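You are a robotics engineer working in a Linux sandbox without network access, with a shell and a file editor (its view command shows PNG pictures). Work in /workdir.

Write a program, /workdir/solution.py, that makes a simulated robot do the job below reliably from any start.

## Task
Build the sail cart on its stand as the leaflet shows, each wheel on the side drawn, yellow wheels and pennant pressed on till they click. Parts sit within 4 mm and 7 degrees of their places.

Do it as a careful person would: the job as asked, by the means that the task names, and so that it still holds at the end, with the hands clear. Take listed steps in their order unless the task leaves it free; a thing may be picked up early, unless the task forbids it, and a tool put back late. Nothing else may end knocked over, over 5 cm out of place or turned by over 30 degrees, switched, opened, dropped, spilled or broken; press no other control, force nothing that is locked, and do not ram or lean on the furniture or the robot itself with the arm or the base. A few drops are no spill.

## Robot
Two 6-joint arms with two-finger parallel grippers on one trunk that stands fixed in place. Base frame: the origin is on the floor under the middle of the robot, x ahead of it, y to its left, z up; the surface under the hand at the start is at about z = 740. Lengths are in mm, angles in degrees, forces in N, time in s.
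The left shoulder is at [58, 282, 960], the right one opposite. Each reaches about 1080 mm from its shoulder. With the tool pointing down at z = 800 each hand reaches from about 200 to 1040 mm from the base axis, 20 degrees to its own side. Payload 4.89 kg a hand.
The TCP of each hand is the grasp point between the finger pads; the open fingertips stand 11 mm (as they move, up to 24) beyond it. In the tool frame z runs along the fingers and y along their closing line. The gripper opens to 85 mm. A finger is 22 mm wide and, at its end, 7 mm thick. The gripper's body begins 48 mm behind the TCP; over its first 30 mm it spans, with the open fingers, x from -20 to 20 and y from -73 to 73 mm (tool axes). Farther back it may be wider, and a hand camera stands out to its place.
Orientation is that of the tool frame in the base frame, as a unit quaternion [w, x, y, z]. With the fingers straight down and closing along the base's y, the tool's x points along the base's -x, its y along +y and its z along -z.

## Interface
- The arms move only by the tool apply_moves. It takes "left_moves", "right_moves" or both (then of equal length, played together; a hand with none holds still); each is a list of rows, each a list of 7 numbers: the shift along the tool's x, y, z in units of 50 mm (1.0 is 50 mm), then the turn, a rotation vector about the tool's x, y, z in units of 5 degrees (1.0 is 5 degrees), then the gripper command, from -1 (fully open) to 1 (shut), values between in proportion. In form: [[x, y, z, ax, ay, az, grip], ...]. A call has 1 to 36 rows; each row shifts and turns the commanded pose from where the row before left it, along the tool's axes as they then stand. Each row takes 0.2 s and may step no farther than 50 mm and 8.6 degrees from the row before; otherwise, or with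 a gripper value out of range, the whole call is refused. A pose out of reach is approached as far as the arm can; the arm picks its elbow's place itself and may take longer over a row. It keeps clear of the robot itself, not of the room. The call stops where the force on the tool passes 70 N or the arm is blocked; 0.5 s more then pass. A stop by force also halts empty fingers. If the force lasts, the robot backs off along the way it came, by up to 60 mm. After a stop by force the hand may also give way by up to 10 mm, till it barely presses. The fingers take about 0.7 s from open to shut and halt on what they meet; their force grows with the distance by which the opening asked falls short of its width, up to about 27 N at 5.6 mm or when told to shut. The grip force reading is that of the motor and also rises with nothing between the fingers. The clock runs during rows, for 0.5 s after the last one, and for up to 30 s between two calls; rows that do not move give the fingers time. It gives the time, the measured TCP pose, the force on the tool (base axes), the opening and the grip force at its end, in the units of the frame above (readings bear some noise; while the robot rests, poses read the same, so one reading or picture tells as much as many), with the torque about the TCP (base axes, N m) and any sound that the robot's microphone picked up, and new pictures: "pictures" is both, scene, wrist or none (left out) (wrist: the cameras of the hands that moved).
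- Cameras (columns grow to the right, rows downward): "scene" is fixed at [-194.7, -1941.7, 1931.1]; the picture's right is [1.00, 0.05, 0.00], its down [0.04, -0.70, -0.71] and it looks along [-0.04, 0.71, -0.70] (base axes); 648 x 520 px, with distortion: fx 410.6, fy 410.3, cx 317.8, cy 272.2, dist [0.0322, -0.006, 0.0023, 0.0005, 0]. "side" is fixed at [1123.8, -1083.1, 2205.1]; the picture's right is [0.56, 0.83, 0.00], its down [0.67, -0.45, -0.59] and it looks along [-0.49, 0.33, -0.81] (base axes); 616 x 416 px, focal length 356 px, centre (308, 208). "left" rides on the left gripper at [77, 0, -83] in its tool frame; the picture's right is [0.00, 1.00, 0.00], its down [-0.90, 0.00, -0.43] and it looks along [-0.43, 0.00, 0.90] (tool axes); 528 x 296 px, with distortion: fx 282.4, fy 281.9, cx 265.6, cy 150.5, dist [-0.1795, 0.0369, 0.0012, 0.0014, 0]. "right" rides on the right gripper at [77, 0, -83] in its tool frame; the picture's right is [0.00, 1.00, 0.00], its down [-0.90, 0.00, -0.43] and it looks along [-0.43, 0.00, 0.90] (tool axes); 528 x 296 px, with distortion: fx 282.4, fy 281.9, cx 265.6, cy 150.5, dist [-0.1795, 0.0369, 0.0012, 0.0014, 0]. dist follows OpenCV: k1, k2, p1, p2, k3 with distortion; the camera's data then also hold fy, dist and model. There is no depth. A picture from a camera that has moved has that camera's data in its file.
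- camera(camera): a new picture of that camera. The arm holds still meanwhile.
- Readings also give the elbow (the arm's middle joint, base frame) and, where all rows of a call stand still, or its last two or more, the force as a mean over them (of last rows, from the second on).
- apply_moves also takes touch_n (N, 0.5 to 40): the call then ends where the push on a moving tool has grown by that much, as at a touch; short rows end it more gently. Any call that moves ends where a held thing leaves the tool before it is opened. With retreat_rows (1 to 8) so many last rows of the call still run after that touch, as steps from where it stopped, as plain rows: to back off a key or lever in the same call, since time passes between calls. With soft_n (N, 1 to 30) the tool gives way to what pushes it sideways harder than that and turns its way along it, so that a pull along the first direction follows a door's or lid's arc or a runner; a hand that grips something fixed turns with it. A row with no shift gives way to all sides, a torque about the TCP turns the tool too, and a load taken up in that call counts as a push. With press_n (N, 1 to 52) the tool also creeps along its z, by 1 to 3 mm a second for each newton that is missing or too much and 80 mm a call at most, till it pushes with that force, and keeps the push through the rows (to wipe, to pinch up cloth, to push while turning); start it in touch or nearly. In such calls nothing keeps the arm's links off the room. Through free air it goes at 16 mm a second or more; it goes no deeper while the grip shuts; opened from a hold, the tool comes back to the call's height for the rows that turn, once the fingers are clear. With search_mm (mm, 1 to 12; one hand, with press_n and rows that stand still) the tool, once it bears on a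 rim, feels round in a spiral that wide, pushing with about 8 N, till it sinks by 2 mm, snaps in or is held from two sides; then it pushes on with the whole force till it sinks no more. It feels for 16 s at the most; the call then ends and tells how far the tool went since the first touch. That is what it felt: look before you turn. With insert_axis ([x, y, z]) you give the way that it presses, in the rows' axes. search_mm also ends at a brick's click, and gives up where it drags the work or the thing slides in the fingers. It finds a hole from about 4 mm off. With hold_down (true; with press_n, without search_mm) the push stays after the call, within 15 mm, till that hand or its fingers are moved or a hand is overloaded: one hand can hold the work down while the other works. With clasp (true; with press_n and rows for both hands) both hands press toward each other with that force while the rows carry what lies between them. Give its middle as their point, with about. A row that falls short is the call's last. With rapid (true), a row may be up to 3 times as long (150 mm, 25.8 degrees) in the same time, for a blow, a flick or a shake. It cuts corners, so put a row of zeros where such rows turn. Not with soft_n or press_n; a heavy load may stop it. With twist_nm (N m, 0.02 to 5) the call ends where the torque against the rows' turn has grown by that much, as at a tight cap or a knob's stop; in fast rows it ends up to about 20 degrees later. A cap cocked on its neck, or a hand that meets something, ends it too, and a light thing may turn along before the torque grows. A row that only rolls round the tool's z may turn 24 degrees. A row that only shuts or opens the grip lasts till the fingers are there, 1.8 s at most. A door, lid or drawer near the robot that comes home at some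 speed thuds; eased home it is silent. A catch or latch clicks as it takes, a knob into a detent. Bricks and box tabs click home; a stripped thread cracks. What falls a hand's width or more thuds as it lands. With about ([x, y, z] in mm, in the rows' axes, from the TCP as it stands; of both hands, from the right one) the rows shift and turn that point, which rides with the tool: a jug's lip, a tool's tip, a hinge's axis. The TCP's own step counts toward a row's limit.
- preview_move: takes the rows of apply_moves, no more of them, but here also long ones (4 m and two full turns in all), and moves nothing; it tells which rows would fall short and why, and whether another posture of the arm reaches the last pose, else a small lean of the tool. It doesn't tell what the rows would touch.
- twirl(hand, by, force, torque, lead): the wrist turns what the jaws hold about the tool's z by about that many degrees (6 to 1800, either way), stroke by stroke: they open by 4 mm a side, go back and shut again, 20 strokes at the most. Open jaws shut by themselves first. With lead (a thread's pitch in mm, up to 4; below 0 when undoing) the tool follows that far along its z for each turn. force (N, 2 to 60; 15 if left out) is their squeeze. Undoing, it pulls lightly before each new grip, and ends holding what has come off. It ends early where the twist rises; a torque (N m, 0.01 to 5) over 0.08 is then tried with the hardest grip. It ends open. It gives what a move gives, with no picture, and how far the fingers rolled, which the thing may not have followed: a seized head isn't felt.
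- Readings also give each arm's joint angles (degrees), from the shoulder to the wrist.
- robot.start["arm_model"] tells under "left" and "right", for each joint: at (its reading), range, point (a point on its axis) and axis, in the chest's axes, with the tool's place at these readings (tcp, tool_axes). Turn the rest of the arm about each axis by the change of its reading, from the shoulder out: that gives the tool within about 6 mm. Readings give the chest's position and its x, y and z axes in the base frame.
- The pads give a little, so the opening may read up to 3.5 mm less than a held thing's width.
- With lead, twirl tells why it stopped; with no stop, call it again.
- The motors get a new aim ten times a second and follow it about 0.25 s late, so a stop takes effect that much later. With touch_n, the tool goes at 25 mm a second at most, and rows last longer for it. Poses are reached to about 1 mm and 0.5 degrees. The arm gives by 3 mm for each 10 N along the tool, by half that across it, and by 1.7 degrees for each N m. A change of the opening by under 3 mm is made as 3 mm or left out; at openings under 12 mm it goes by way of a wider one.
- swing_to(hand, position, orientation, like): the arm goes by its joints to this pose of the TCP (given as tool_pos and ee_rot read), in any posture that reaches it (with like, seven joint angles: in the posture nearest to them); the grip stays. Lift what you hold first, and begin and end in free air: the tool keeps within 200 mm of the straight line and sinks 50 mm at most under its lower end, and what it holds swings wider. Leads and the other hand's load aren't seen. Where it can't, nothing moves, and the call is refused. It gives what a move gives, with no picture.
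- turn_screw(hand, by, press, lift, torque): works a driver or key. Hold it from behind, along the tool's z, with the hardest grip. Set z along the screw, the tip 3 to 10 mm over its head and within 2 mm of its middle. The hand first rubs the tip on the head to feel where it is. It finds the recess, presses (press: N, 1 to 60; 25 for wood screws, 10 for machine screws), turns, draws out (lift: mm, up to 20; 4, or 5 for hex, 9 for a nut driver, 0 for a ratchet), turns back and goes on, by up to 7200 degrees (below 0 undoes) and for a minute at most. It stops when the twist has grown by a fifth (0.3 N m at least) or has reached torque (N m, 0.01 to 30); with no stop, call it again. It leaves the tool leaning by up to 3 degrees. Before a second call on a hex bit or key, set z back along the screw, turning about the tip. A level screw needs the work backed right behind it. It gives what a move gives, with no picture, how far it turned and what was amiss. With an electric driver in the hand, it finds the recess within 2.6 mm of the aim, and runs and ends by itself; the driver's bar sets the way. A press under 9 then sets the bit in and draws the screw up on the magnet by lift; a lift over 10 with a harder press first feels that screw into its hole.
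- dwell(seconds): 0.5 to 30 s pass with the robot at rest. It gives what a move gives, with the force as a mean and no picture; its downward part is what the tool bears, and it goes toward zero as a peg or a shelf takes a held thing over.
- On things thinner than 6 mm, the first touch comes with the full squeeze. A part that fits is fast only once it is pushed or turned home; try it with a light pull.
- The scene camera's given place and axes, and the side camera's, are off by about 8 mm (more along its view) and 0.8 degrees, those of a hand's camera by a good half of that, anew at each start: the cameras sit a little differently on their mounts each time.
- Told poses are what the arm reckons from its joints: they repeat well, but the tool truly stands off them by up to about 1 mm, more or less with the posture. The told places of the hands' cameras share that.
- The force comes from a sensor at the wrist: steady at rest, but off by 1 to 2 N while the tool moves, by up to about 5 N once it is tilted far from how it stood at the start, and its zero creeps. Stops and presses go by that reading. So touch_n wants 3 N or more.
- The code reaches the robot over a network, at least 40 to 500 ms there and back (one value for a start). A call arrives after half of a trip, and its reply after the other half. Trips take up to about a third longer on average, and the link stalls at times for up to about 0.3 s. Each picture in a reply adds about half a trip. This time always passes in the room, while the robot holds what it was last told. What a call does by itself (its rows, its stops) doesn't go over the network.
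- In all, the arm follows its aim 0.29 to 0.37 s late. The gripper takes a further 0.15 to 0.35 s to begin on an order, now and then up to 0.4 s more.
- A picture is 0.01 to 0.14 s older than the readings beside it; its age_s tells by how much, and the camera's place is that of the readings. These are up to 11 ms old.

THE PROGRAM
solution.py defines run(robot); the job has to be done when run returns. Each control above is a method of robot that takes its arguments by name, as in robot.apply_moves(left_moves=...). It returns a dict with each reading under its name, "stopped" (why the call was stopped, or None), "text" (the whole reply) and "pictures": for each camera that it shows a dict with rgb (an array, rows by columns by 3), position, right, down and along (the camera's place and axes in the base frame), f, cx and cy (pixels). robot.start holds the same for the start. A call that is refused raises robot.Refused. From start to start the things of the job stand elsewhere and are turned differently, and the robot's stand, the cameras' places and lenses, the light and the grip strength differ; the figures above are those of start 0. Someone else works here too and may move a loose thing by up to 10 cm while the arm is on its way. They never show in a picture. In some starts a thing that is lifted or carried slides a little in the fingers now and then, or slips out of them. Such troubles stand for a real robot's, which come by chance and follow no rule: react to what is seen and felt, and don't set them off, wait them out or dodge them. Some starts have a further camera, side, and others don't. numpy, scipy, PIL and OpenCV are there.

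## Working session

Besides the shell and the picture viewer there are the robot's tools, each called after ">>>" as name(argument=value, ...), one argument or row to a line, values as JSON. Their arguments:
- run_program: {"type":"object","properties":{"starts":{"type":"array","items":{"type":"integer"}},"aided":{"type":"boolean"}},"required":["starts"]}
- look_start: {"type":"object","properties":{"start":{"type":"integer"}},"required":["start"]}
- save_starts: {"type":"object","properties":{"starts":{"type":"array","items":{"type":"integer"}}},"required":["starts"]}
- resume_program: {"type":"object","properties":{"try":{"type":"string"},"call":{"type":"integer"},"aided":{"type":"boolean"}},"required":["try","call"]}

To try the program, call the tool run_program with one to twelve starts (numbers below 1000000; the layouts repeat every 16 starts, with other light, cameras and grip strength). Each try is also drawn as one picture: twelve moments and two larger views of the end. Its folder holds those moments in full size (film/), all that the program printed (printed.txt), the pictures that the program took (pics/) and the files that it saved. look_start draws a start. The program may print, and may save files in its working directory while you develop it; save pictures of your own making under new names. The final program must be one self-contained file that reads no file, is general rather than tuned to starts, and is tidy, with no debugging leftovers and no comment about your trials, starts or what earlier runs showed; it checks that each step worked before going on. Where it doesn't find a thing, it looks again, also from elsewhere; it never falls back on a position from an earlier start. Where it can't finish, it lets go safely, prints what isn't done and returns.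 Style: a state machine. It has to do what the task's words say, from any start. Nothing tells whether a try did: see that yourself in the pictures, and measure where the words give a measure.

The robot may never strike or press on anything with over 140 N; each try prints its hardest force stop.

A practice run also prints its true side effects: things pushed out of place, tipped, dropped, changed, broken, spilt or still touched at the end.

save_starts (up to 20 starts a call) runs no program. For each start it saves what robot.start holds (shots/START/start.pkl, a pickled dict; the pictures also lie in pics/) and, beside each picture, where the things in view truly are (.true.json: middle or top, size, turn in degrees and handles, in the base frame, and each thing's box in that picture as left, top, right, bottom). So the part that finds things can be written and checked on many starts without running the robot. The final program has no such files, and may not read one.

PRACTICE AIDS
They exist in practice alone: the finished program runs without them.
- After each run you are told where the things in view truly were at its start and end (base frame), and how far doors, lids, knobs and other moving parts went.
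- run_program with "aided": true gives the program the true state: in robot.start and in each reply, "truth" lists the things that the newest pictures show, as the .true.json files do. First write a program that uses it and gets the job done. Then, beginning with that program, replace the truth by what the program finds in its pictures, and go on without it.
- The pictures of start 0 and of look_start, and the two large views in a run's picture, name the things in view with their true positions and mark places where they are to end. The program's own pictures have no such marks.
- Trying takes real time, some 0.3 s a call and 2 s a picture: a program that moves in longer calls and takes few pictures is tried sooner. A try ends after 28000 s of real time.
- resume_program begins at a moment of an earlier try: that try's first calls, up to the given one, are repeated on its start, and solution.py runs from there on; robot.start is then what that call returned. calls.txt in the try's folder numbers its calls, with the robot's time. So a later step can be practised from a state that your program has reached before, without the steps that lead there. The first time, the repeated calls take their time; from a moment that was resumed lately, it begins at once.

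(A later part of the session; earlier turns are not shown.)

```bash
cd /workdir; cat src/1_geo.py src/2_models.py src/3_kin.py
```

```text
"""Builds the sail cart as its leaflet shows: axles, beads, yellow wheels, seat, nose, mast, sail, pennant.

Every thing is modelled by convex pieces. The hand cameras are calibrated on the chassis, and the models are
fitted to the edges in their pictures. A planner picks grasps, hand-overs and paths that keep clear of the rest.
The state machine at the end of the file runs the steps and checks each. Lengths are in mm, angles in degrees.
"""
from collections import namedtuple
from functools import cached_property, lru_cache
from itertools import islice

import cv2
import numpy as np
from scipy.spatial import ConvexHull
from scipy.spatial.transform import Rotation

# ---------------------------------------------------------------- geometry

X, Y, Z = np.eye(3)


def norm(v):
    return np.linalg.norm(v, axis=-1)


def unit(v):
    return np.asarray(v, float) / (norm(v)[..., None] + 1e-12)


def angle(a, b):
    return np.degrees(np.arccos(np.clip((unit(a) * unit(b)).sum(-1), -1, 1)))


def turn(axis, degrees):
    return Rotation.from_rotvec(np.multiply.outer(degrees, axis), degrees=True).as_matrix()


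def turn_onto(a, b):
    """The least turn that takes the direction a to b."""
    axis = np.cross(a, b)
    return turn(unit(axis if norm(axis) > 1e-6 else np.cross(a, (0.6, 0.8, 0.1))), angle(a, b))


def rotvec(R):
    return Rotation.from_matrix(R).as_rotvec(degrees=True)


def pose(position=(0, 0, 0), rotation=np.eye(3)):
    """One pose, or a stack of them, as 4 x 4 matrices."""
    T = np.zeros(np.broadcast_shapes(np.shape(position)[:-1], np.shape(rotation)[:-2]) + (4, 4))
    T[..., :3, :3], T[..., :3, 3], T[..., 3, 3] = rotation, position, 1
    return T


def inv(T):
    return np.linalg.inv(T)


def apply(T, points):
    points = np.asarray(points, float)
    if points.ndim == 1:
        return T[..., :3, :3] @ points + T[..., :3, 3]
    return points @ np.swapaxes(T[..., :3, :3], -1, -2) + T[..., None, :3, 3]


def twist(v):
    """The pose for three shifts and three turns."""
    return pose(v[:3], turn(v[3:], 1))


def untwist(T):
    return np.concatenate([T[..., :3, 3], rotvec(T[..., :3, :3])], -1)


def box(x, y, z):
    return np.array([[a, b, c] for a in x for b in y for c in z], float)


def ring(radius, z, n):
    a = np.arange(n) * 2 * np.pi / n
    radius *= 2 / (1 + np.cos(np.pi / n))
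    return np.c_[radius * np.cos(a), radius * np.sin(a), np.full(n, z)]


def lathe(n, *profile):
    return np.vstack([ring(radius, z, n) for radius, z in profile])


def rectangle(x, y, z):
    return box(x, y, [z])[[0, 1, 3, 2]]


class Solid:
    """A convex piece of a thing: its corners, face planes and edges."""

    def __init__(self, points, colour=None, grain=3.):
        hull = ConvexHull(points)
        planes = hull.equations
        face = (np.abs(planes[:, None] - planes[None]).max(2) < 1e-5).argmax(1)
        self.colour, self.grain, self.volume = colour, grain, hull.volume
        self.points, self.planes = points[hull.vertices], planes[np.unique(face)]
        self.low, self.high = points.min(0), points.max(0)
        self.middle, self.radius = (self.low + self.high) / 2, norm(self.high - self.low) / 2
        self.edges = np.array([[*points[np.delete(hull.simplices[i], k)], planes[i, :3], planes[j, :3]]
                               for i, near in enumerate(hull.neighbors) for k, j in enumerate(near)
                               if i < j and face[i] != face[j]])

    def heights(self, points):
        return points @ self.planes[:, :3].T + self.planes[:, 3]

    @cached_property
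    def cloud(self):
        """Points all over the surface."""
        axes = [np.arange(a + 0.4, b + self.grain / 2, self.grain) for a, b in zip(self.low, self.high)]
        grid = np.stack(np.meshgrid(*axes), -1).reshape(-1, 3)
        heights = self.heights(grid)
        grid -= self.planes[heights.argmax(1), :3] * heights.max(1)[:, None]
        grid = grid[(np.abs(heights.max(1)) < self.grain / 2) & (self.heights(grid).max(1) < 0.05)]
        lines = [np.linspace(a, b, int(norm(b - a) / self.grain) + 2)[1:-1] for a, b, m, n in self.edges if m @ n < 0.8]
        return np.vstack([self.points, grid, *lines])

    def hides(self, eye, points, margin):
        """Which of the points the piece, grown by margin, hides from the eye."""
        sight, centre = points - eye, self.middle - eye
        nearest = np.clip(sight @ centre / (sight * sight).sum(1), 0, 1)[:, None] * sight
        hidden = norm(nearest - centre) < self.radius + 2 * max(margin, 0)
        if hidden.any():
            a, b = self.heights(eye) - margin, self.heights(points[hidden]) - margin
            t = a / (a - b + 1e-12)
            enter, leave = np.where(b < a, t, 0).max(1), np.where(b >= a, t, 1).min(1)
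            hidden[hidden] = (enter > 0) & (enter < np.minimum(leave, 1))
        return hidden


class Shape:
    """Convex pieces, and the rims of holes as (outline, face normal)."""

    def __init__(self, solids, rims=()):
        self.solids, self.rims = solids, rims
        self.middles, self.radii = np.array([s.middle for s in solids]), np.array([s.radius for s in solids])
        edges = [solid.edges for solid in solids]
        edges += [[[a, b, n, n] for a, b in zip(line, np.roll(line, 1, 0))] for line, n in rims]
        self.owner = np.concatenate([np.full(len(e), i) for i, e in enumerate(edges)])
        self.edges = np.vstack(edges)
        self.sharp = ((self.edges[:, 2] * self.edges[:, 3]).sum(1) < 0.8) | (self.owner >= len(solids))
        self.points = np.vstack([solid.points for solid in solids])
        self.low, self.high = self.points.min(0), self.points.max(0)
        self.middle, self.radius = (self.low + self.high) / 2, norm(self.high - self.low) / 2

    @cached_property
    def cloud(self):
        return np.vstack([solid.cloud for solid in self.solids])

    def gaps(self, points, cap):
        """How far each point is outside the shape (never more than it truly is), up to cap."""
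        result = np.full(len(points), float(cap))
        near = np.flatnonzero(((points > self.low - cap) & (points < self.high + cap)).all(1))
        for solid in self.solids if len(near) else ():
            outside = norm(np.maximum(np.maximum(solid.low - points[near], points[near] - solid.high), 0))
            close, outside = near[outside < cap], outside[outside < cap]
            gap = np.maximum(solid.heights(points[close]).max(1), np.where(outside > 0, outside, -np.inf))
            result[close] = np.minimum(result[close], gap)
        return result

    def visible(self, eye, spacing):
        """Points on the edges seen from the eye: place, edge direction, outward side (of outlines), piece."""
        a, b, n0, n1 = self.edges.transpose(1, 0, 2)
        sight = eye - (a + b) / 2
        f0, f1 = (n0 * unit(sight)).sum(1), (n1 * unit(sight)).sum(1)
        outline = (f0 > 0) != (f1 > 0)
        keep = np.flatnonzero(outline | (self.sharp & (np.minimum(f0, f1) > 0.12)))
        seen = norm(np.cross(b - a, sight)) / norm(sight) ** 2
        count = np.round(seen[keep] / spacing + 0.3).astype(int)
        e = np.repeat(keep, count)
        along = (np.arange(len(e)) - np.repeat(np.cumsum(count) - count, count) + 0.5) / np.repeat(count, count)
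        points = a[e] + (b - a)[e] * along[:, None]
        free = np.ones(len(e), bool)
        for i, solid in enumerate(self.solids):
            free &= (self.owner[e] == i) | ~solid.hides(eye, points, -0.1)
        e = e[free]
        return points[free], unit(b - a)[e], (n0 + n1)[e] * outline[e, None], self.owner[e]


def gaps(points, bodies, cap=20.):
    """How far each point is from the nearest of the bodies, given as (shape, pose), up to cap."""
    flat = points.reshape(-1, 3)
    result = np.full(len(flat), float(cap))
    for shape, T in bodies:
        result = np.minimum(result, shape.gaps((flat - T[:3, 3]) @ T[:3, :3], cap))
    return result.reshape(points.shape[:-1])


def clearance(shape, poses, bodies, cap=6.):
    """The least gap, up to cap, between the bodies and a shape at each of its poses; coarse pieces count as nearer."""
    least = np.full(len(poses), float(cap))
    for body, T in bodies:
        local = inv(T) @ poses
        middles = apply(local, shape.middles)
        near = norm(np.maximum(np.maximum(body.low - middles, middles - body.high), 0)) < shape.radii + cap + 6
        for i in np.flatnonzero(near.any(0)):
            solid, which = shape.solids[i], near[:, i] & (least > -3)
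            points, allowance = apply(local[which], solid.cloud), (solid.grain - 3) / 1.5
            gap = body.gaps(points.reshape(-1, 3), cap + allowance).reshape(points.shape[:2]).min(1) - allowance
            least[which] = np.minimum(least[which], gap)
    return least


def hidden(eye, points, bodies, margin=0.):
    """Which of the points the bodies hide from the eye."""
    result = np.zeros(len(points), bool)
    for shape, T in bodies:
        back = inv(T)
        local_eye, local = apply(back, eye), apply(back, points)
        for solid in shape.solids:
            result |= solid.hides(local_eye, local, margin)
    return result


# ---------------------------------------------------------------- the hand, the board and the parts

TABLE_Z, BOARD_Z, DECK_Z = 740., 751., 799.
CAMERA = pose((77, 0, -83), turn(Y, -25.5) @ turn(Z, 90))
DOWN = turn(Y, 180)
ACROSS = turn(X, -90)


def fingertip(opening):
    """How far the fingertips stand beyond the TCP."""
    return np.sqrt(57.3 ** 2 - (opening / 2 - 5.1) ** 2) - 32.8


def link(half_width, radius, *joints):
    return np.vstack([ring(radius, 0, 8)[:, [2, 0, 1]] + (x, y, z) for y, z in joints for x in (-half_width, half_width)])


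@lru_cache(None)
def pads(opening):
    h, t = opening / 2, fingertip(opening)
    return Shape([Solid(box((-11, 11), (s * h, s * (h + 6.7)), (t - 37.5, t))) for s in (-1, 1)])


@lru_cache(None)
def knuckles(opening):
    h, t = opening / 2, fingertip(opening)
    crank = np.radians(34) - np.arcsin((h - 5.1) / 57.3)
    drive = (30.6 + 31.7 * np.cos(crank), 31.7 * np.sin(crank) - 83.5)
    pieces = [(box((-7.5, 7.5), (h + 6.7, h + 13.5), (t - 40, t - 4)), 3.),
              (link(14, 6.5, (h + 7.7, t - 45), (h + 25.6, t - 50.8), drive, (30.6, -83.5)), 6.),
              (link(19.5, 6, (h + 7.7, t - 45), (13.2, -77.5)), 6.)]
    return Shape([Solid(points * (1, s, 1), grain=grain) for points, grain in pieces for s in (-1, 1)])


HOUSING = [Solid(np.vstack([box((-20, 20), (-20, 20), [-48]), box((-20, 20), (-43, 43), (-72, -95))]), grain=6.),
           Solid(lathe(12, (39, -82), (40, -200)), grain=12.),
           Solid(box((-57, -35), (-20, 20), (-123, -82)), grain=8.),
           Solid(apply(CAMERA, box((-18, 18), (-14, 14), (-33, -4))), grain=6.),
           Solid(link(6, 6, (35, -124), (78, -104))[:, [1, 0, 2]], grain=8.)]


@lru_cache(None)
def gripper(opening):
    return Shape(pads(opening).solids + knuckles(opening).solids + HOUSING)


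def spread(width, room=7):
    """The opening with which the fingers go round a thing of this width."""
    return int(max(round(width + 2 * room), 16))


# The cart's frame lies in the middle of the deck's top, x towards the nose, y to the yellow wheels' side.
AXLE_X, AXLE_Z, SEAT_X, NOSE_X, MAST_X, MAST_Z = (60., -60.), -18., -50., 68., 18., -10.
DECK = Solid(box((-90, 90), (-22, 22), (-12, 0)), 'wood')
SOCKET = Solid(box((6, 30), (-12, 12), (0, 12)), 'brown')
TUBES = [Solid(lathe(20, (6.5, -28), (6.5, 28)) @ ACROSS.T + (x, 0, AXLE_Z), 'teal') for x in AXLE_X]
CHASSIS = Shape([DECK, SOCKET, *TUBES],
                [(rectangle((13.75, 22.25), (-4.25, 4.25), 12), Z), (rectangle((-60.3, -39.7), (-5.25, 5.25), 0), Z),
                 (rectangle((62.75, 73.25), (-10.3, 10.3), 0), Z)])
STAND = Shape([Solid(box((-40, 40), (-30, 30), (-48, -7)), 'wood')])
CHASSIS_ON_STAND = Shape(CHASSIS.solids + STAND.solids, CHASSIS.rims)
BOARD = Shape([Solid(box((-420, 420), (-170, 170), (-59, -48)))])
TABLE = Shape([Solid(box((-640, 640), (-210, 600), (-100, -59)))])
HOLDERS = Shape([Solid(box((173, 207), (-94, -66), (-48, -38)), 'wood'), Solid(box((256, 284), (-97, -63), (-48, -38)), 'wood'),
                 Solid(box((177, 203), (87, 113), (-48, -27)), 'wood')])
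PINS = Shape([Solid(box((x - r, x + r), (y - r, y + r), (-48, top)), 'wood')
              for x, y, r, top in [(355, -80, 2.5, -41), (-297, 30, 2.5, -41), (-350, 30, 2.5, -41), (310, 70, 4, -20)]])
LABEL = Shape([Solid(box((-57, 57), (-168, -145), (-49, -47.9)), 'white')])
LEAFLET = Shape([Solid(np.vstack([box((-290, 290), (190, 430), [-59]), box((-290, 290), (325, 430), [215])]))])
WALL = Shape([Solid(box((-760, -635), (-900, 600), (-100, 700)))])


Grasp = namedtuple('Grasp', 'tool width opening cost fit_cost family')


class Kind:
    """A kind of part: its shape, the colour to find it by, how it goes in, and where it may be gripped.

    It goes in by travel along its own z, and mouth is the point that meets its partner first. A site is (middle of
    the contact, closing axis, width, cost to carry by, cost to fit by, holds), and a hold is (how far the contact
    is behind the fingertips, how far off the pads' middle, cost).
    """

    def __init__(self, name, shape, colour, travel=0., mouth=0., sites=(), turns=1):
        self.name, self.shape, self.colour, self.sites, self.is_round = name, shape, colour, sites, turns > 4
        self.travel, self.mouth = travel, mouth * Z
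        self.spins = pose(rotation=turn(Z, np.arange(turns) * 360 / turns))
        self.colours = sorted({solid.colour for solid in shape.solids} - {None})
        self.points = shape.cloud[::len(shape.cloud) // 30]
        self.centre = np.average([s.points.mean(0) for s in shape.solids], 0, [s.volume for s in shape.solids])

    @cached_property
    def rests(self):
        """The directions, in the part's frame, that can point up while it lies still; upright comes first."""
        hull, ups = Solid(self.shape.points), [Z]
        heights = hull.heights(self.centre)
        for plane, height in sorted(zip(hull.planes, heights), key=lambda face: -face[1]):
            up = -plane[:3]
            up = np.array([np.hypot(*up[:2]), 0, up[2]]) if self.is_round else up
            if hull.heights(self.centre - plane[:3] * height).max() < 0.3 and angle(ups, up).min() > 14:
                ups.append(up)
        return np.array(ups)

    @cached_property
    def grasps(self):
        """The ways to grip the part, leaving out those that differ only by one of its spins."""
        found = []
        for site, (middle, closing, width, carry_cost, fit_cost, holds) in enumerate(self.sites):
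            closing = unit(closing)
            first = unit(np.cross(closing, X if abs(closing[1]) > 0.5 else Y))
            for y in (closing,) if len(self.spins) > 1 and not closing[2] else (closing, -closing):
                for z in turn(y, np.arange(0, 360, 15)) @ first:
                    x = np.cross(y, z)
                    for depth, offset, cost in holds:
                        for side in {offset, -offset}:
                            G = pose(middle - z * (fingertip(width) - depth) - x * side, np.c_[x, y, z])
                            cloud = apply(inv(G), self.shape.cloud)
                            if (gripper(round(width + 3.4)).gaps(cloud, 2).min() > 1.2 and all(
                                    gripper(spread(width)).gaps(cloud + Z * back, 3).min() > 2 for back in (0, 15, 30))):
                                found.append(Grasp(G, round(width), spread(width), carry_cost + cost, fit_cost, (site, depth, offset)))
        return found


def sail_panels():
    x = np.array([-9.4, -0.3, 5.5, 8.5, 8.5, 5.5, -0.3, -9.4])
    low, high = np.linspace(-62.3, 62.3, 8), np.linspace(-44.1, 44.1, 8)
    return [Solid(np.array([[x[k] - t, y[k], z] for k in (i, i + 1) for t in (0, 1.2) for y, z in ((low, 3.5), (high, 100.3))]),
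                  'blue' if i % 2 else None) for i in range(7)]


NEVER = np.inf
RIM_HOLDS, END_HOLDS, DEEP_HOLD = [(4.5, 0, 0.4), (9, 0, 0), (4.5, 6, 0.8)], [(2, 0, 0), (7, 8.5, 0)], [(12, 0, 0)]
CART = Kind('chassis', CHASSIS_ON_STAND, 'wood')
AXLE = Kind('axle', Shape([Solid(lathe(36, (25.8, 0.2), (25.8, 12.4)), 'red'), Solid(lathe(20, (6.8, 12.4), (6.8, 25)), 'red'),
                           Solid(lathe(12, (2.5, 25), (2.5, 104)), 'wood')]), 'red', 78.5, 104,
            [((0, 0, 6.3), Y, 52, 0, 0, RIM_HOLDS), *[((0, 0, z), Y, 5, cost, NEVER, DEEP_HOLD) for z, cost in ((48, 0), (68, 0), (88, 0.5))]], 24)
BEAD = Kind('bead', Shape([Solid(lathe(20, (6.9, 0.4), (6.9, 11.6)), 'white')], [(ring(2.8, 0.4, 12), -Z), (ring(2.8, 11.6, 12), Z)]),
            'white', -22, 0,
            [((0, 0, 6), Y, 14, 0, 0, [(4.5, 0, 0.2), (8, 0, 0), (4.5, 6, 0.6)]), *[((0, 0, z), Y, 14, 0.5, 0, END_HOLDS) for z in (2.5, 9.5)]], 24)
WHEEL = Kind('yellow wheel', Shape([Solid(lathe(36, (25.9, 0.3), (25.9, 12.7)), 'yellow')], [(ring(2.85, 0.3, 12), -Z)]), 'yellow', -9.5, 0,
             [((0, 0, 6.5), Y, 52, 0, 0, RIM_HOLDS), ((17, 0, 6.5), Z, 13, 0.1, NEVER, [(7, 0, 0)])], 24)
SEAT = Kind('seat', Shape([Solid(box((-18, 18), (-17, 17), (0, 11.7)), 'green'), Solid(box((-10, 10), (-5, 5), (-8.7, 0)), 'green'),
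                           Solid(np.vstack([box((-17.7, -10.9), (-17, 17), [11.7]), box((-24, -17.4), (-17, 17), [38])]), 'green')]),
            'green', -9, -9,
            [((-3, 0, 7), Y, 34, 0, 0, [(4.5, 0, 0), (9, 0, 0)]), ((-18.3, 0, 28), (0.97, 0, 0.24), 6.5, 0.6, 0.3, [(8, 0, 0)]),
             ((-17.5, 0, 26), Y, 34, 1.2, 0.3, [(6, 0, 0)]), ((8, 0, 1.5), Z, 20.5, 1.5, NEVER, [(6, 0, 0)])])
NOSE = Kind('nose', Shape([Solid(np.vstack([box((-16, 7.8), (-19, 19), (0, 18)), box([34.2], (-5, 5), (0, 4.7))]), 'purple'),
                           Solid(box((-4.9, 4.9), (-10, 10), (-9, 0)), 'purple')]), 'purple', -9, -9,
            [((-3, 0, 9), Y, 38, 0, 0, [(6, 0, 0), (11, 0, 0.1)]), ((0, 0, 4.5), Z, 27, 1, NEVER, [(8, 0, 0)]),
             ((9.1, 0, 2.5), X, 50, 3, NEVER, [(5, 0, 0)]), ((0, 0, -5), Y, 20, 1.5, NEVER, [(3, 0, 0), (8, 8, 0)])])
MAST = Kind('mast', Shape([Solid(np.vstack([box((-4, 4), (-4, 4), (0, 166.5)), box((-3, 3), (-3, 3), [169.8])]), 'timber'),
                           Solid(box((-8, 8), (-8, 8), (36, 47)), 'timber'), Solid(lathe(12, (1.95, 169.8), (1.95, 178)), 'timber')]),
            'timber', MAST_Z - 12, 0,
            [((0, 0, z), Y, 8, cost, 0, DEEP_HOLD) for z, cost in ((16, 1), (70, 0), (105, 0), (150, 0.2))], 4)
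SAIL = Kind('sail', Shape([Solid(box((-7.5, 7.5), (-7.5, 7.5), (0, 120)), 'wood'), *sail_panels()],
                          [(rectangle((-4.4, 4.4), (-4.4, 4.4), 120), Z), (rectangle((-4.4, 4.4), (-4.4, 4.4), 0), -Z)]), 'blue', -131, 0,
            [((0, 0, 112), Y, 15, 0, 0, [(9, 0, 0), (6, 4, 0.3), (12, 4, 0.1)]), ((0, 0, 112), X, 15, 0.3, 0, [(9, 0, 0), (6, 4, 0.3)]),
             *[((-3, 0, z), Y, 15, 1, 0, [(5, 0, 0)]) for z in (30, 70)]])
PENNANT = Kind('pennant', Shape([Solid(lathe(20, (6.9, 0), (6.9, 17), (3.8, 20)), 'orange'),
                                 Solid(np.array([[x, y, z] for y in (-1, 1) for x, z in ((6, 3.5), (6, 18), (32.5, 11))], float), 'orange')],
                                [(ring(2.3, 0, 12), -Z)]), 'orange', -8, 0,
               [((0, 0, 10), Z, 20, 0.5, NEVER, [(4, 0, 0), (4, 5, 0.1)]),
                ((0, 0, 10), Y, 14, 0, 0, [(6, 0, 0), (6, 4.5, 0.2)]), ((15, 0, 11), Y, 2, 0.4, 0, [(5.5, 0, 0), (8, 5.5, 0)])])
HOMES = {SAIL: pose((310, 70, -48), turn(Z, -90)), MAST: pose((190, 100, -48))}
PRESSES = [Grasp(pose(rotation=turn(Y, slant)) @ pose((11 * np.sign(slant), 0, -fingertip(0))), 0, 0, 0.5 * (abs(slant) > 50), 0, slant)
           for slant in (0, -30, 30, -45, 45, -60, 60, -75, 75)]
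BEAD.spins = np.vstack([BEAD.spins, BEAD.spins @ pose((0, 0, 12), DOWN)])


# ---------------------------------------------------------------- the arms' kinematics

SIDE = {'left': 1, 'right': -1}
OTHER = {'left': 'right', 'right': 'left'}
UPPER_ARM, FOREARM, WRIST_LINK, WRIST_OFFSET, HAND_LENGTH = 425., 392., 100., 134., 242.
JOINT_LOW, JOINT_HIGH = np.array([-100, -60, 16, 15, 18, -171]), np.array([100, 105, 155, 262, 144, 171])


def shoulder(hand):
    return np.array([60., 420. * SIDE[hand], 960.])


def joints_for(hand, T):
    """The six joint angles for tool poses; a pose out of reach gives a straight elbow."""
    s, x, z = SIDE[hand], T[..., :3, 0], T[..., :3, 2]
    w = T[..., :3, 3] - HAND_LENGTH * z - shoulder(hand)
    out = np.sqrt(np.maximum(w[..., 0] ** 2 + w[..., 1] ** 2 - WRIST_OFFSET ** 2, 1))
    heading = np.arctan2(w[..., 1], w[..., 0]) + s * np.arctan2(WRIST_OFFSET, out)
    ahead = np.stack([np.cos(heading), np.sin(heading), 0 * heading], -1)
    across = np.cross(Z, ahead)
    wrist = unit(np.cross(z, across))
    r, h = out - WRIST_LINK * (wrist * ahead).sum(-1), w[..., 2] - WRIST_LINK * wrist[..., 2]
    elbow = np.arccos(np.clip((r * r + h * h - UPPER_ARM ** 2 - FOREARM ** 2) / (2 * UPPER_ARM * FOREARM), -1, 1))
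    lift = np.arctan2(r, h) - np.arctan2(FOREARM * np.sin(elbow), UPPER_ARM + FOREARM * np.cos(elbow))
    pitch = lift + elbow - np.arctan2(-wrist[..., 2], (wrist * ahead).sum(-1))
    swing = np.pi / 2 + np.arcsin(np.clip(s * (z * across).sum(-1), -1, 1))
    roll = np.arctan2(s * (np.cross(wrist, x) * z).sum(-1), -(wrist * x).sum(-1))
    return np.degrees(np.stack([-s * heading, lift, elbow, pitch, swing, roll], -1))


def arm_at(hand, joints):
    """Tool poses for joint angles, and the corners of the arm's chain from the shoulder to the wrist."""
    s = SIDE[hand]
    base, lift, elbow, pitch, swing, roll = np.moveaxis(np.radians(joints), -1, 0)[..., None]
    ahead = np.cos(base) * X - s * np.sin(base) * Y
    across = np.cross(Z, ahead)
    wrist = np.cos(lift + elbow - pitch) * ahead - np.sin(lift + elbow - pitch) * Z
    z = np.sin(swing) * np.cross(across, wrist) - s * np.cos(swing) * across
    x = -np.cos(roll) * wrist + s * np.sin(roll) * np.cross(z, wrist)
    inward = -s * WRIST_OFFSET * across
    chain = np.cumsum(np.stack([shoulder(hand) + inward, UPPER_ARM * (np.sin(lift) * ahead + np.cos(lift) * Z), -inward,
                                FOREARM * (np.sin(lift + elbow) * ahead + np.cos(lift + elbow) * Z), inward,
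                                WRIST_LINK * wrist], -2), -2)
    return pose(chain[..., 5, :] + HAND_LENGTH * z, np.stack([x, np.cross(z, x), z], -1)), chain


def strain(hand, T):
    """A cost that grows as tool poses come near the joints' limits, and is infinite beyond them."""
    joints = joints_for(hand, T)
    slack = np.minimum(joints - JOINT_LOW, JOINT_HIGH - joints)
    return np.where((slack > 0).all(-1), (np.maximum(1 - slack / 22, 0) ** 2).sum(-1), np.inf)


def arm_balls(hand, T):
    """Centres and radii of balls that cover the arm, up to the gripper, for tool poses."""
    chain = arm_at(hand, joints_for(hand, T))[1]
    chain = np.concatenate([chain, apply(T, [[0, 0, -200]])], -2)
    links = [(0, 1, 11, 60), (0, 1, 3, 62), (0, 1, 11, 48), (-0.1, 1, 4, 47), (-0.2, 1, 4, 47), (-0.6, 1, 3, 46)]
    centres = [chain[..., i, None, :] + np.linspace(a, b, n)[:, None] * (chain[..., i + 1, None, :] - chain[..., i, None, :])
               for i, (a, b, n, _) in enumerate(links)]
    return np.concatenate(centres, -2), np.concatenate([np.full(n, float(r)) for _, _, n, r in links])
```

```bash
cd /workdir; cat src/4_vision.py
```

```text
# ---------------------------------------------------------------- pictures, and fitting the models to them

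BOARD_RGB = np.array([92., 103., 112.])
HUES = {'red': (358, 12, 0.33), 'orange': (21, 10, 0.28), 'brown': (16, 11, 0.25), 'wood': (41, 14, 0.13),
        'timber': (29, 23, 0.17), 'yellow': (50, 8, 0.55), 'green': (132, 22, 0.25), 'teal': (172, 16, 0.35),
        'blue': (219, 14, 0.42), 'purple': (266, 20, 0.25)}
CANVAS = np.array([660, 372])
FREE, RESTING = (15, 15, 15, 20, 20, 20), (15, 15, 0.8, 1.5, 1.5, 20)


class Unknown:
    """A pose to be estimated: a guess, changed by three shifts and three turns in a frame, each with a spread."""

    def __init__(self, guess, spread, frame=None):
        self.frame = guess if frame is None else frame
        self.rest, self.spread, self.change = inv(self.frame) @ guess, np.array(spread, float), np.zeros(6)

    @property
    def value(self):
        return self.frame @ twist(self.change) @ self.rest


class Camera:
    """What is learnt about a hand's camera: how it sits on the hand, its colour cast, and how far off its arm reckons."""

    def __init__(self):
        self.mount, self.gain, self.offset = Unknown(CAMERA, (6, 6, 6, 1, 1, 1)), None, np.zeros(3)


class Picture:
    """A hand camera's picture, freed of distortion. hands lists the grippers as they stood, as (shape, pose)."""

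    def __init__(self, data, camera, hands):
        self.camera, self.hands, self.masks = camera, hands, {}
        axes = Rotation.from_matrix(np.array([data['right'], data['down'], data['along']]).T).as_matrix()
        self.tool = pose(data['position'] + camera.offset, axes) @ inv(CAMERA)
        self.slip = Unknown(np.eye(4), (0.3, 0.3, 0.3, 0.05, 0.05, 0.05))
        self.f = data['f']
        lens = np.array([[self.f, 0, data['cx']], [0, data.get('fy', self.f), data['cy']], [0, 0, 1]])
        ideal = np.array([[self.f, 0, CANVAS[0] / 2], [0, self.f, CANVAS[1] / 2], [0, 0, 1]])
        u, v = cv2.initUndistortRectifyMap(lens, np.array(data.get('dist', np.zeros(5))), None, ideal, CANVAS, cv2.CV_32FC1)
        height, width = data['rgb'].shape[:2]
        self.framed = (u > 1) & (u < width - 2) & (v > 1) & (v < height - 2)
        rgb = cv2.remap(data['rgb'].astype(np.float32), u, v, cv2.INTER_CUBIC, borderMode=cv2.BORDER_REPLICATE)
        if camera.gain is None:
            camera.gain = 128 / np.median(rgb[self.framed], 0)
        self.glare = rgb.max(2) > 250
        self.rgb = cv2.GaussianBlur(rgb * camera.gain.astype(np.float32), (0, 0), 0.6)

    @property
    def view(self):
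        return self.tool @ self.slip.value @ self.camera.mount.value

    @property
    def eye(self):
        return self.view[:3, 3]

    def project(self, points):
        local = apply(inv(self.view), points)
        return local[..., :2] / np.maximum(local[..., 2:], 1) * self.f + CANVAS / 2

    def ray(self, pixel):
        return unit(self.view[:3, :3] @ np.append((pixel - CANVAS / 2) / self.f, 1))

    def on_level(self, pixel, z):
        ray = self.ray(pixel)
        return self.eye + ray * (z - self.eye[2]) / min(ray[2], -0.05)

    def shows(self, points, bodies=(), margin=0.):
        """Which of the points are in the picture and hidden by neither a hand nor one of the bodies."""
        u, v = np.clip(self.project(points), 0, CANVAS - 1).astype(int).T
        framed = self.framed[v, u] & (u > 0) & (v > 0) & (u < CANVAS[0] - 1) & (v < CANVAS[1] - 1)
        return framed & ~hidden(self.eye, points, self.hands, 0.7) & ~hidden(self.eye, points, bodies, margin)

    def cover(self, bodies, chosen=lambda solid, distance: True):
        """The pixels that the bodies' chosen pieces take up."""
        mask, back = np.zeros(CANVAS[::-1], np.uint8), inv(self.view)
        for shape, T in bodies:
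            for solid in shape.solids:
                local = apply(back @ T, solid.points)
                if local[:, 2].min() > 5 and chosen(solid, norm(local.mean(0))):
                    fill(mask, local[:, :2] / local[:, 2:] * self.f + CANVAS / 2, 1)
        return mask

    @cached_property
    def open(self):
        """The pixels that show the room rather than a hand."""
        return self.framed & (cv2.dilate(self.cover(self.hands), np.ones((3, 3))) == 0)

    def likeness(self, colour, distance=None):
        """From 0 to 1, how well each pixel has the colour. White is what is lighter than all round it, in bead-sized spots."""
        spot = colour == 'white' and int(5.5 * self.f / (distance or self.eye[2] - BOARD_Z)) * 4 + 1
        if (colour, spot) not in self.masks:
            hue, saturation, value = cv2.split(cv2.cvtColor(np.maximum(self.rgb, 1), cv2.COLOR_RGB2HSV))
            if spot:
                ground = cv2.morphologyEx(cv2.GaussianBlur(value, (0, 0), 1.2), cv2.MORPH_OPEN, np.ones((spot, spot)))
                level = np.maximum(1.12 * ground, (ground + cv2.dilate(value, np.ones((spot // 2,) * 2))) / 2)
                terms = [(value / level - 1) / 0.08 + 0.5, (0.17 - saturation) / 0.06 + 0.5]
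            else:
                middle, tolerance, least = HUES[colour]
                terms = [(tolerance - np.abs((hue - middle + 180) % 360 - 180)) / 5 + 0.5, (saturation - least) / 0.1 + 0.5]
                if colour == 'wood':
                    terms = [np.maximum(np.minimum(*terms), 0.55 * self.glare), (0.6 - saturation) / 0.1 + 0.5]
            self.masks[colour, spot] = np.clip(np.minimum(*terms), 0, 1).astype(np.float32)
        return self.masks[colour, spot]

    def edges(self, shape, T, bodies, reach):
        """Points on the shape's edges, the edges' normals in the picture, where they show within reach, and how clearly."""
        points, along, outward, owner = shape.visible(apply(inv(T), self.eye), 2.5 / self.f)
        points = apply(T, points)
        keep = self.shows(points, bodies, 0.2) if len(points) else np.zeros(0, bool)
        points, along, outward, owner = points[keep], along[keep] @ T[:3, :3].T, outward[keep] @ T[:3, :3].T, owner[keep]
        pixels = self.project(points)
        if not len(points):
            return points, pixels, pixels, np.zeros(0)
        tangent = unit(self.project(points + along * 0.01) - pixels)
        normal = tangent[:, ::-1] * (-1, 1)
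        normal *= np.where(((self.project(points + outward * 0.01) - pixels) * normal).sum(1) < 0, -1, 1)[:, None]
        steps = np.arange(-reach - 2, reach + 2.01, 0.5)
        lines = pixels[:, None] + steps[:, None] * normal[:, None]

        def profile(image, which=slice(None)):
            maps = [(lines[which] + k * tangent[which, None]).astype(np.float32) for k in (-1, 0, 1)]
            return sum(cv2.remap(image, m[..., 0], m[..., 1], cv2.INTER_CUBIC) for m in maps) / 3

        colours = profile(self.rgb)
        slope = norm(colours[:, 4:-2] - colours[:, 2:-4])
        score = np.sqrt(slope) * np.exp(-0.5 * (steps[3:-3] / (0.7 * reach)) ** 2)
        for i, solid in enumerate(shape.solids):
            which = (owner == i) & (norm(outward) > 0)
            if solid.colour in HUES and which.any():
                like = np.clip(profile(self.likeness(solid.colour), which), 0, 1)
                score[which] *= (0.15 + like[:, :-6]) * (1.4 - like[:, 6:])
        peaks = (slope[:, 1:-1] >= slope[:, :-2]) & (slope[:, 1:-1] > slope[:, 2:]) & (slope[:, 1:-1] > 5)
        best = (score[:, 1:-1] * peaks).argmax(1) + 1
        a, b, c = (slope[np.arange(len(best)), best + k] for k in (-1, 0, 1))
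        offset = steps[best + 3] + np.clip(0.25 * (a - c) / (a - 2 * b + c - 1e-6), -0.5, 0.5)
        return points, normal, pixels + offset[:, None] * normal, np.minimum(b / 25, 1) * peaks.any(1)


def fill(mask, corners, value):
    hull = cv2.convexHull(np.clip(corners * 16, -1e5, 1e5).astype(np.int32))
    cv2.fillConvexPoly(mask, hull, value, shift=4)


def fit(pictures, things, bodies=(), reaches=(6, 4, 2.5, 1.5, 1.5), mounts=False):
    """Fits things, given as (shape, Unknown), to the pictures' edges; gives the share of each one's edges that agree."""
    unknowns = [u for _, u in things] + [p.slip for p in pictures] + [p.camera.mount for p in pictures if mounts]
    unknowns = list(dict.fromkeys(unknowns))
    columns = {u: slice(6 * i, 6 * i + 6) for i, u in enumerate(unknowns)}
    prior = np.concatenate([u.spread for u in unknowns]) ** -2.
    for picture in pictures:
        picture.slip.change = np.zeros(6)
    for reach in reaches:
        rows, errors, trusts, agree, seen = [], [], [], np.zeros(len(things)), np.full(len(things), 1e-6)
        placed = [(shape, u.value) for shape, u in things]
        for picture in pictures:
            for i, (shape, u) in enumerate(things):
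                points, normal, found, clear = picture.edges(*placed[i], [*bodies, *placed[:i], *placed[i + 1:]], reach)
                pixels = picture.project(points)
                pull = np.stack([((picture.project(points + 0.01 * axis) - pixels) * normal).sum(1) / 0.01 for axis in (X, Y, Z)], 1)
                J = np.zeros((len(points), len(prior)))
                for v, frame, sign in [(u, u.frame, 1), (picture.slip, picture.tool, -1), (picture.camera.mount, picture.tool @ CAMERA, -1)]:
                    if v in columns:
                        lever = np.radians(np.cross(points - apply(frame, v.change[:3]), pull))
                        J[:, columns[v]] = sign * np.c_[pull @ frame[:3, :3], lever @ frame[:3, :3]]
                rows.append(J)
                errors.append(((pixels - found) * normal).sum(1))
                trusts.append(clear)
                agree[i] += np.exp(-0.5 * (errors[-1] / 0.8) ** 2) @ np.sqrt(clear)
                seen[i] += len(clear)
        J, error, trust = np.vstack(rows), np.concatenate(errors), np.concatenate(trusts)
        change, step = np.concatenate([u.change for u in unknowns]), np.zeros(len(prior))
        for scale in np.linspace(0.5, 0.2, 6) * reach:
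            weight = trust / (1 + ((error + J @ step) / scale) ** 2) / max(0.6, 0.3 * reach) ** 2
            step = -np.linalg.solve(J.T @ (J * weight[:, None]) + np.diag(prior), J.T @ (weight * error) + prior * change)
        for u in unknowns:
            u.change = u.change + step[columns[u]]
    return agree / seen


class Window:
    """A small piece of a picture round a place, with the evidence for and against a kind's colours."""

    def __init__(self, picture, kind, place, search, bodies):
        self.picture, self.kind, self.back, distance = picture, kind, inv(picture.view), norm(place - picture.eye)
        pixel = picture.project(place)
        pixels_per_mm = picture.f / distance * (1 + (norm(pixel - CANVAS / 2) / picture.f) ** 2)
        radius = (kind.shape.radius + norm(kind.centre - kind.shape.middle)) * pixels_per_mm * 1.1
        self.scale = min((12 + 5 * np.sqrt(kind.shape.radius)) / radius, 1.5)
        self.half, self.pad = int(radius * self.scale) + 2, int(search * pixels_per_mm * self.scale) + 1
        self.corner = pixel - (self.half + self.pad) / self.scale
        covered = picture.cover(bodies, lambda solid, far: far < distance or solid.colour in kind.colours)
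        known = (picture.open & (covered == 0)).astype(np.float32)
        warp, size = np.c_[np.eye(2), -self.corner] * self.scale, (2 * (self.half + self.pad) + 1,) * 2
        self.known = cv2.warpAffine(known, warp, size)
        self.evidence = np.dstack([cv2.warpAffine((2 * picture.likeness(c, distance) - 1) * known, warp, size) for c in kind.colours])

    def draw(self, T, pad):
        """The kind's colours at this pose, in a window with this much padding; white shows only where it faces up."""
        shape, size, eye = self.kind.shape, 2 * (self.half + pad) + 1, apply(inv(T), self.picture.eye)
        labels, camera = np.zeros((size, size), np.uint8), self.back @ T

        def paint(points, label):
            local = apply(camera, points)
            pixels = local[:, :2] / np.maximum(local[:, 2:], 1) * self.picture.f + CANVAS / 2
            fill(labels, (pixels - self.corner) * self.scale + pad - self.pad, label)

        for solid in sorted(shape.solids, key=lambda solid: -solid.heights(eye).max()):
            points = solid.points
            if solid.colour == 'white':
                lit = (solid.planes[:, :3] @ T[2, :3] > 0.35) & (solid.heights(eye) > 0)
                points = points[(solid.heights(points)[:, lit] > -0.01).any(1)]
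            if len(points):
                paint(points, self.kind.colours.index(solid.colour) + 1 if solid.colour else 0)
        for outline, normal in shape.rims:
            if (eye - outline[0]) @ normal > 0:
                paint(outline, 0)
        return (labels[..., None] == np.arange(1, len(self.kind.colours) + 1)).astype(np.float32)

    def slide(self, T):
        """The best overlap as the drawing slides over the window, and the ray to the part's centre there."""
        _, score, _, at = cv2.minMaxLoc(cv2.matchTemplate(self.evidence, self.draw(T, 0), cv2.TM_CCORR))
        pixel = self.picture.project(apply(T, self.kind.centre)) + (np.array(at) - self.pad) / self.scale
        return score, self.picture.ray(pixel)

    def overlap(self, T):
        """The areas where the drawing and the colours agree, that either takes up, and of the whole drawing."""
        drawn = self.draw(T, self.pad)
        halo = cv2.dilate(drawn, np.ones((9, 9))).reshape(drawn.shape) - drawn
        present = (self.evidence + self.known[..., None]) / 2
        return np.array([(drawn * present).sum(), (drawn * self.known[..., None] + halo * present).sum(), drawn.sum()])


def agreement(windows, T):
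    """From 0 to 1, how well the colours bear out a pose."""
    shared, either, drawn = sum(window.overlap(T) for window in windows)
    return shared / max(either, 0.3 * drawn, 1)


def attitudes(kind, ups):
    """Rotations with each of these directions up, turned every way."""
    yaws = np.arange(0, 360, 6 if kind.shape.radius > 80 and len(ups) < 40 else 15 if len(ups) < 40 else 24)
    return np.vstack([turn(Z, yaws[:1] if kind.is_round and abs(up[2]) > 0.99 else yaws) @ turn_onto(up, Z) for up in ups])


def all_ups(kind):
    k = np.arange(90) + 0.5
    z, around = (np.cos(np.radians(np.arange(0, 181, 4.5))), 0) if kind.is_round else (1 - k / 45, 2.39996 * k)
    return np.c_[np.sqrt(1 - z * z) * np.cos(around), np.sqrt(1 - z * z) * np.sin(around), z]


def candidates(kind, windows, place, rotations, floor, count):
    """The few poses whose colours fit best; with a floor's height, the part is taken to rest on it."""
    heights = (kind.centre - kind.shape.points) @ rotations[:, 2].T
    centres = np.tile(place, (len(rotations), 1))
    if floor is not None:
        centres[:, 2] = floor + heights.max(0)
    poses = pose(centres - rotations @ kind.centre, rotations)
    first = [windows[0].slide(T) for T in pose(place - rotations @ kind.centre, rotations)]
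    scored = []
    for i in np.argsort([-score for score, _ in first])[:12 * count]:
        level = np.diag([0.001, 0.001, 0.001 if floor is None else 3])
        A, b = level.copy(), level @ centres[i]
        for window in windows:
            ray = window.slide(pose(place - rotations[i] @ kind.centre, rotations[i]))[1]
            across = np.eye(3) - np.outer(ray, ray)
            A, b = A + across, b + across @ window.picture.eye
        poses[i, :3, 3] += np.linalg.solve(A, b) - centres[i]
        scored.append((-agreement(windows, poses[i]), i))
    chosen = []
    for _, i in sorted(scored):
        axes = slice(2, 3) if kind.is_round else slice(0, 3)
        if all(angle(rotations[i].T[axes], T[:3, :3].T[axes]).max() > 25 for T in chosen):
            chosen.append(poses[i])
    return chosen[:count]


def outline_matches(kind, pictures, T, spread, bodies, axes, count):
    """The few poses round T at which the part's edges fall on the clearest edges of the pictures."""
    frame = pose(apply(T, kind.centre), axes)
    steps = np.random.default_rng(0).normal(size=(4000, 6)) * np.array(spread) * 0.7
    changes, scores = frame @ pose(steps[:, :3], turn(steps[:, 3:], 1)) @ inv(frame), np.zeros(len(steps))
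    for picture in pictures:
        points, normal, _, _ = picture.edges(kind.shape, T, bodies, 3)
        if len(points):
            pixels = picture.project(apply(changes, points))
            a, b = (cv2.remap(picture.rgb, *np.float32(pixels + side * normal).transpose(2, 0, 1), cv2.INTER_LINEAR) for side in (-1, 1))
            scores += np.minimum(norm(a - b) / 25, 1).sum(1)
    chosen = []
    for i in np.argsort(-scores)[:200]:
        if all(norm((steps[i] - steps[k]) * (1, 1, 1, 0.1, 0.1, 0.1)) > 1.5 for k in chosen):
            chosen.append(i)
    return changes[chosen[:count]] @ T


def refine(kind, pictures, windows, T, spread, bodies, axes=np.eye(3)):
    """A pose fitted to the edges from a rough one, whose spread is given in these axes, and its merit from 0 to 1."""
    unknown = Unknown(T, spread, pose(apply(T, kind.centre), axes))
    reach = float(np.clip(round(0.2 * kind.shape.radius * pictures[0].f / norm(T[:3, 3] - pictures[0].eye)), 3, 10))
    edges = fit(pictures, [(kind.shape, unknown)], bodies, (reach, reach, min(reach, 4), 3, 2, 1.5, 1.5))[0]
    return (edges + agreement(windows, unknown.value)) / 2 if windows else edges, unknown.value


def relocate(kind, pictures, T, spread, bodies, axes=np.eye(3)):
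    """The merit and the pose of a part that should be at T, but may have slid or turned; white is judged by its edges alone."""
    place = apply(T, kind.centre)
    windows = [Window(picture, kind, place, 15, bodies) for picture in pictures if kind.colour != 'white']
    best = refine(kind, pictures, windows, T, spread, bodies, axes)
    if best[0] < 0.8:
        turns = np.vstack([[np.eye(3)], *[turn(axis, np.arange(-3.5, 4) * size) for axis, size in zip(axes.T, spread[3:])]])
        starts = candidates(kind, windows, place, turns @ T[:3, :3], None, 3) if windows else []
        for start in [*starts, *outline_matches(kind, pictures, T, spread, bodies, axes, 4 - len(starts))]:
            merit, found = refine(kind, pictures, windows, start, spread, bodies, axes)
            best = (merit, found) if merit > best[0] + 0.03 else best
    return best


def recognise(kind, pictures, place, bodies, floors, search=25):
    """The merit and the pose of a part that lies near the place, resting at one of the floors' heights or any other way."""
    best = 0, None
    for ups, level, spread in [(kind.rests, floor, RESTING) for floor in floors] + [(all_ups(kind), None, FREE)]:
        if level is None and (best[0] > 0.85 or floors and best[0] < 0.3):
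            break
        windows = [Window(picture, kind, place, search, bodies) for picture in pictures]
        for T in candidates(kind, windows, place, attitudes(kind, ups), level, 4):
            merit, T = refine(kind, pictures, windows, T, spread, bodies)
            merit += 0.02 * (level is not None) + 0.02 * (T[2, 2] > 0.7)
            if merit > best[0]:
                best = merit, T
        place = place if best[0] < 0.4 else apply(best[1], kind.centre)
    return best


def blobs(picture, colour, ignore):
    """The middle pixel, the area and the length of each patch of a colour, leaving out the pixels to ignore."""
    mask = ((picture.likeness(colour) > 0.5) & picture.open & (ignore == 0)).astype(np.uint8)
    _, _, stats, middles = cv2.connectedComponentsWithStats(cv2.morphologyEx(mask, cv2.MORPH_CLOSE, np.ones((5, 5))))
    return [(middle, area, max(w, h)) for middle, (_, _, w, h, area) in zip(middles[1:], stats[1:]) if area > 12]
```

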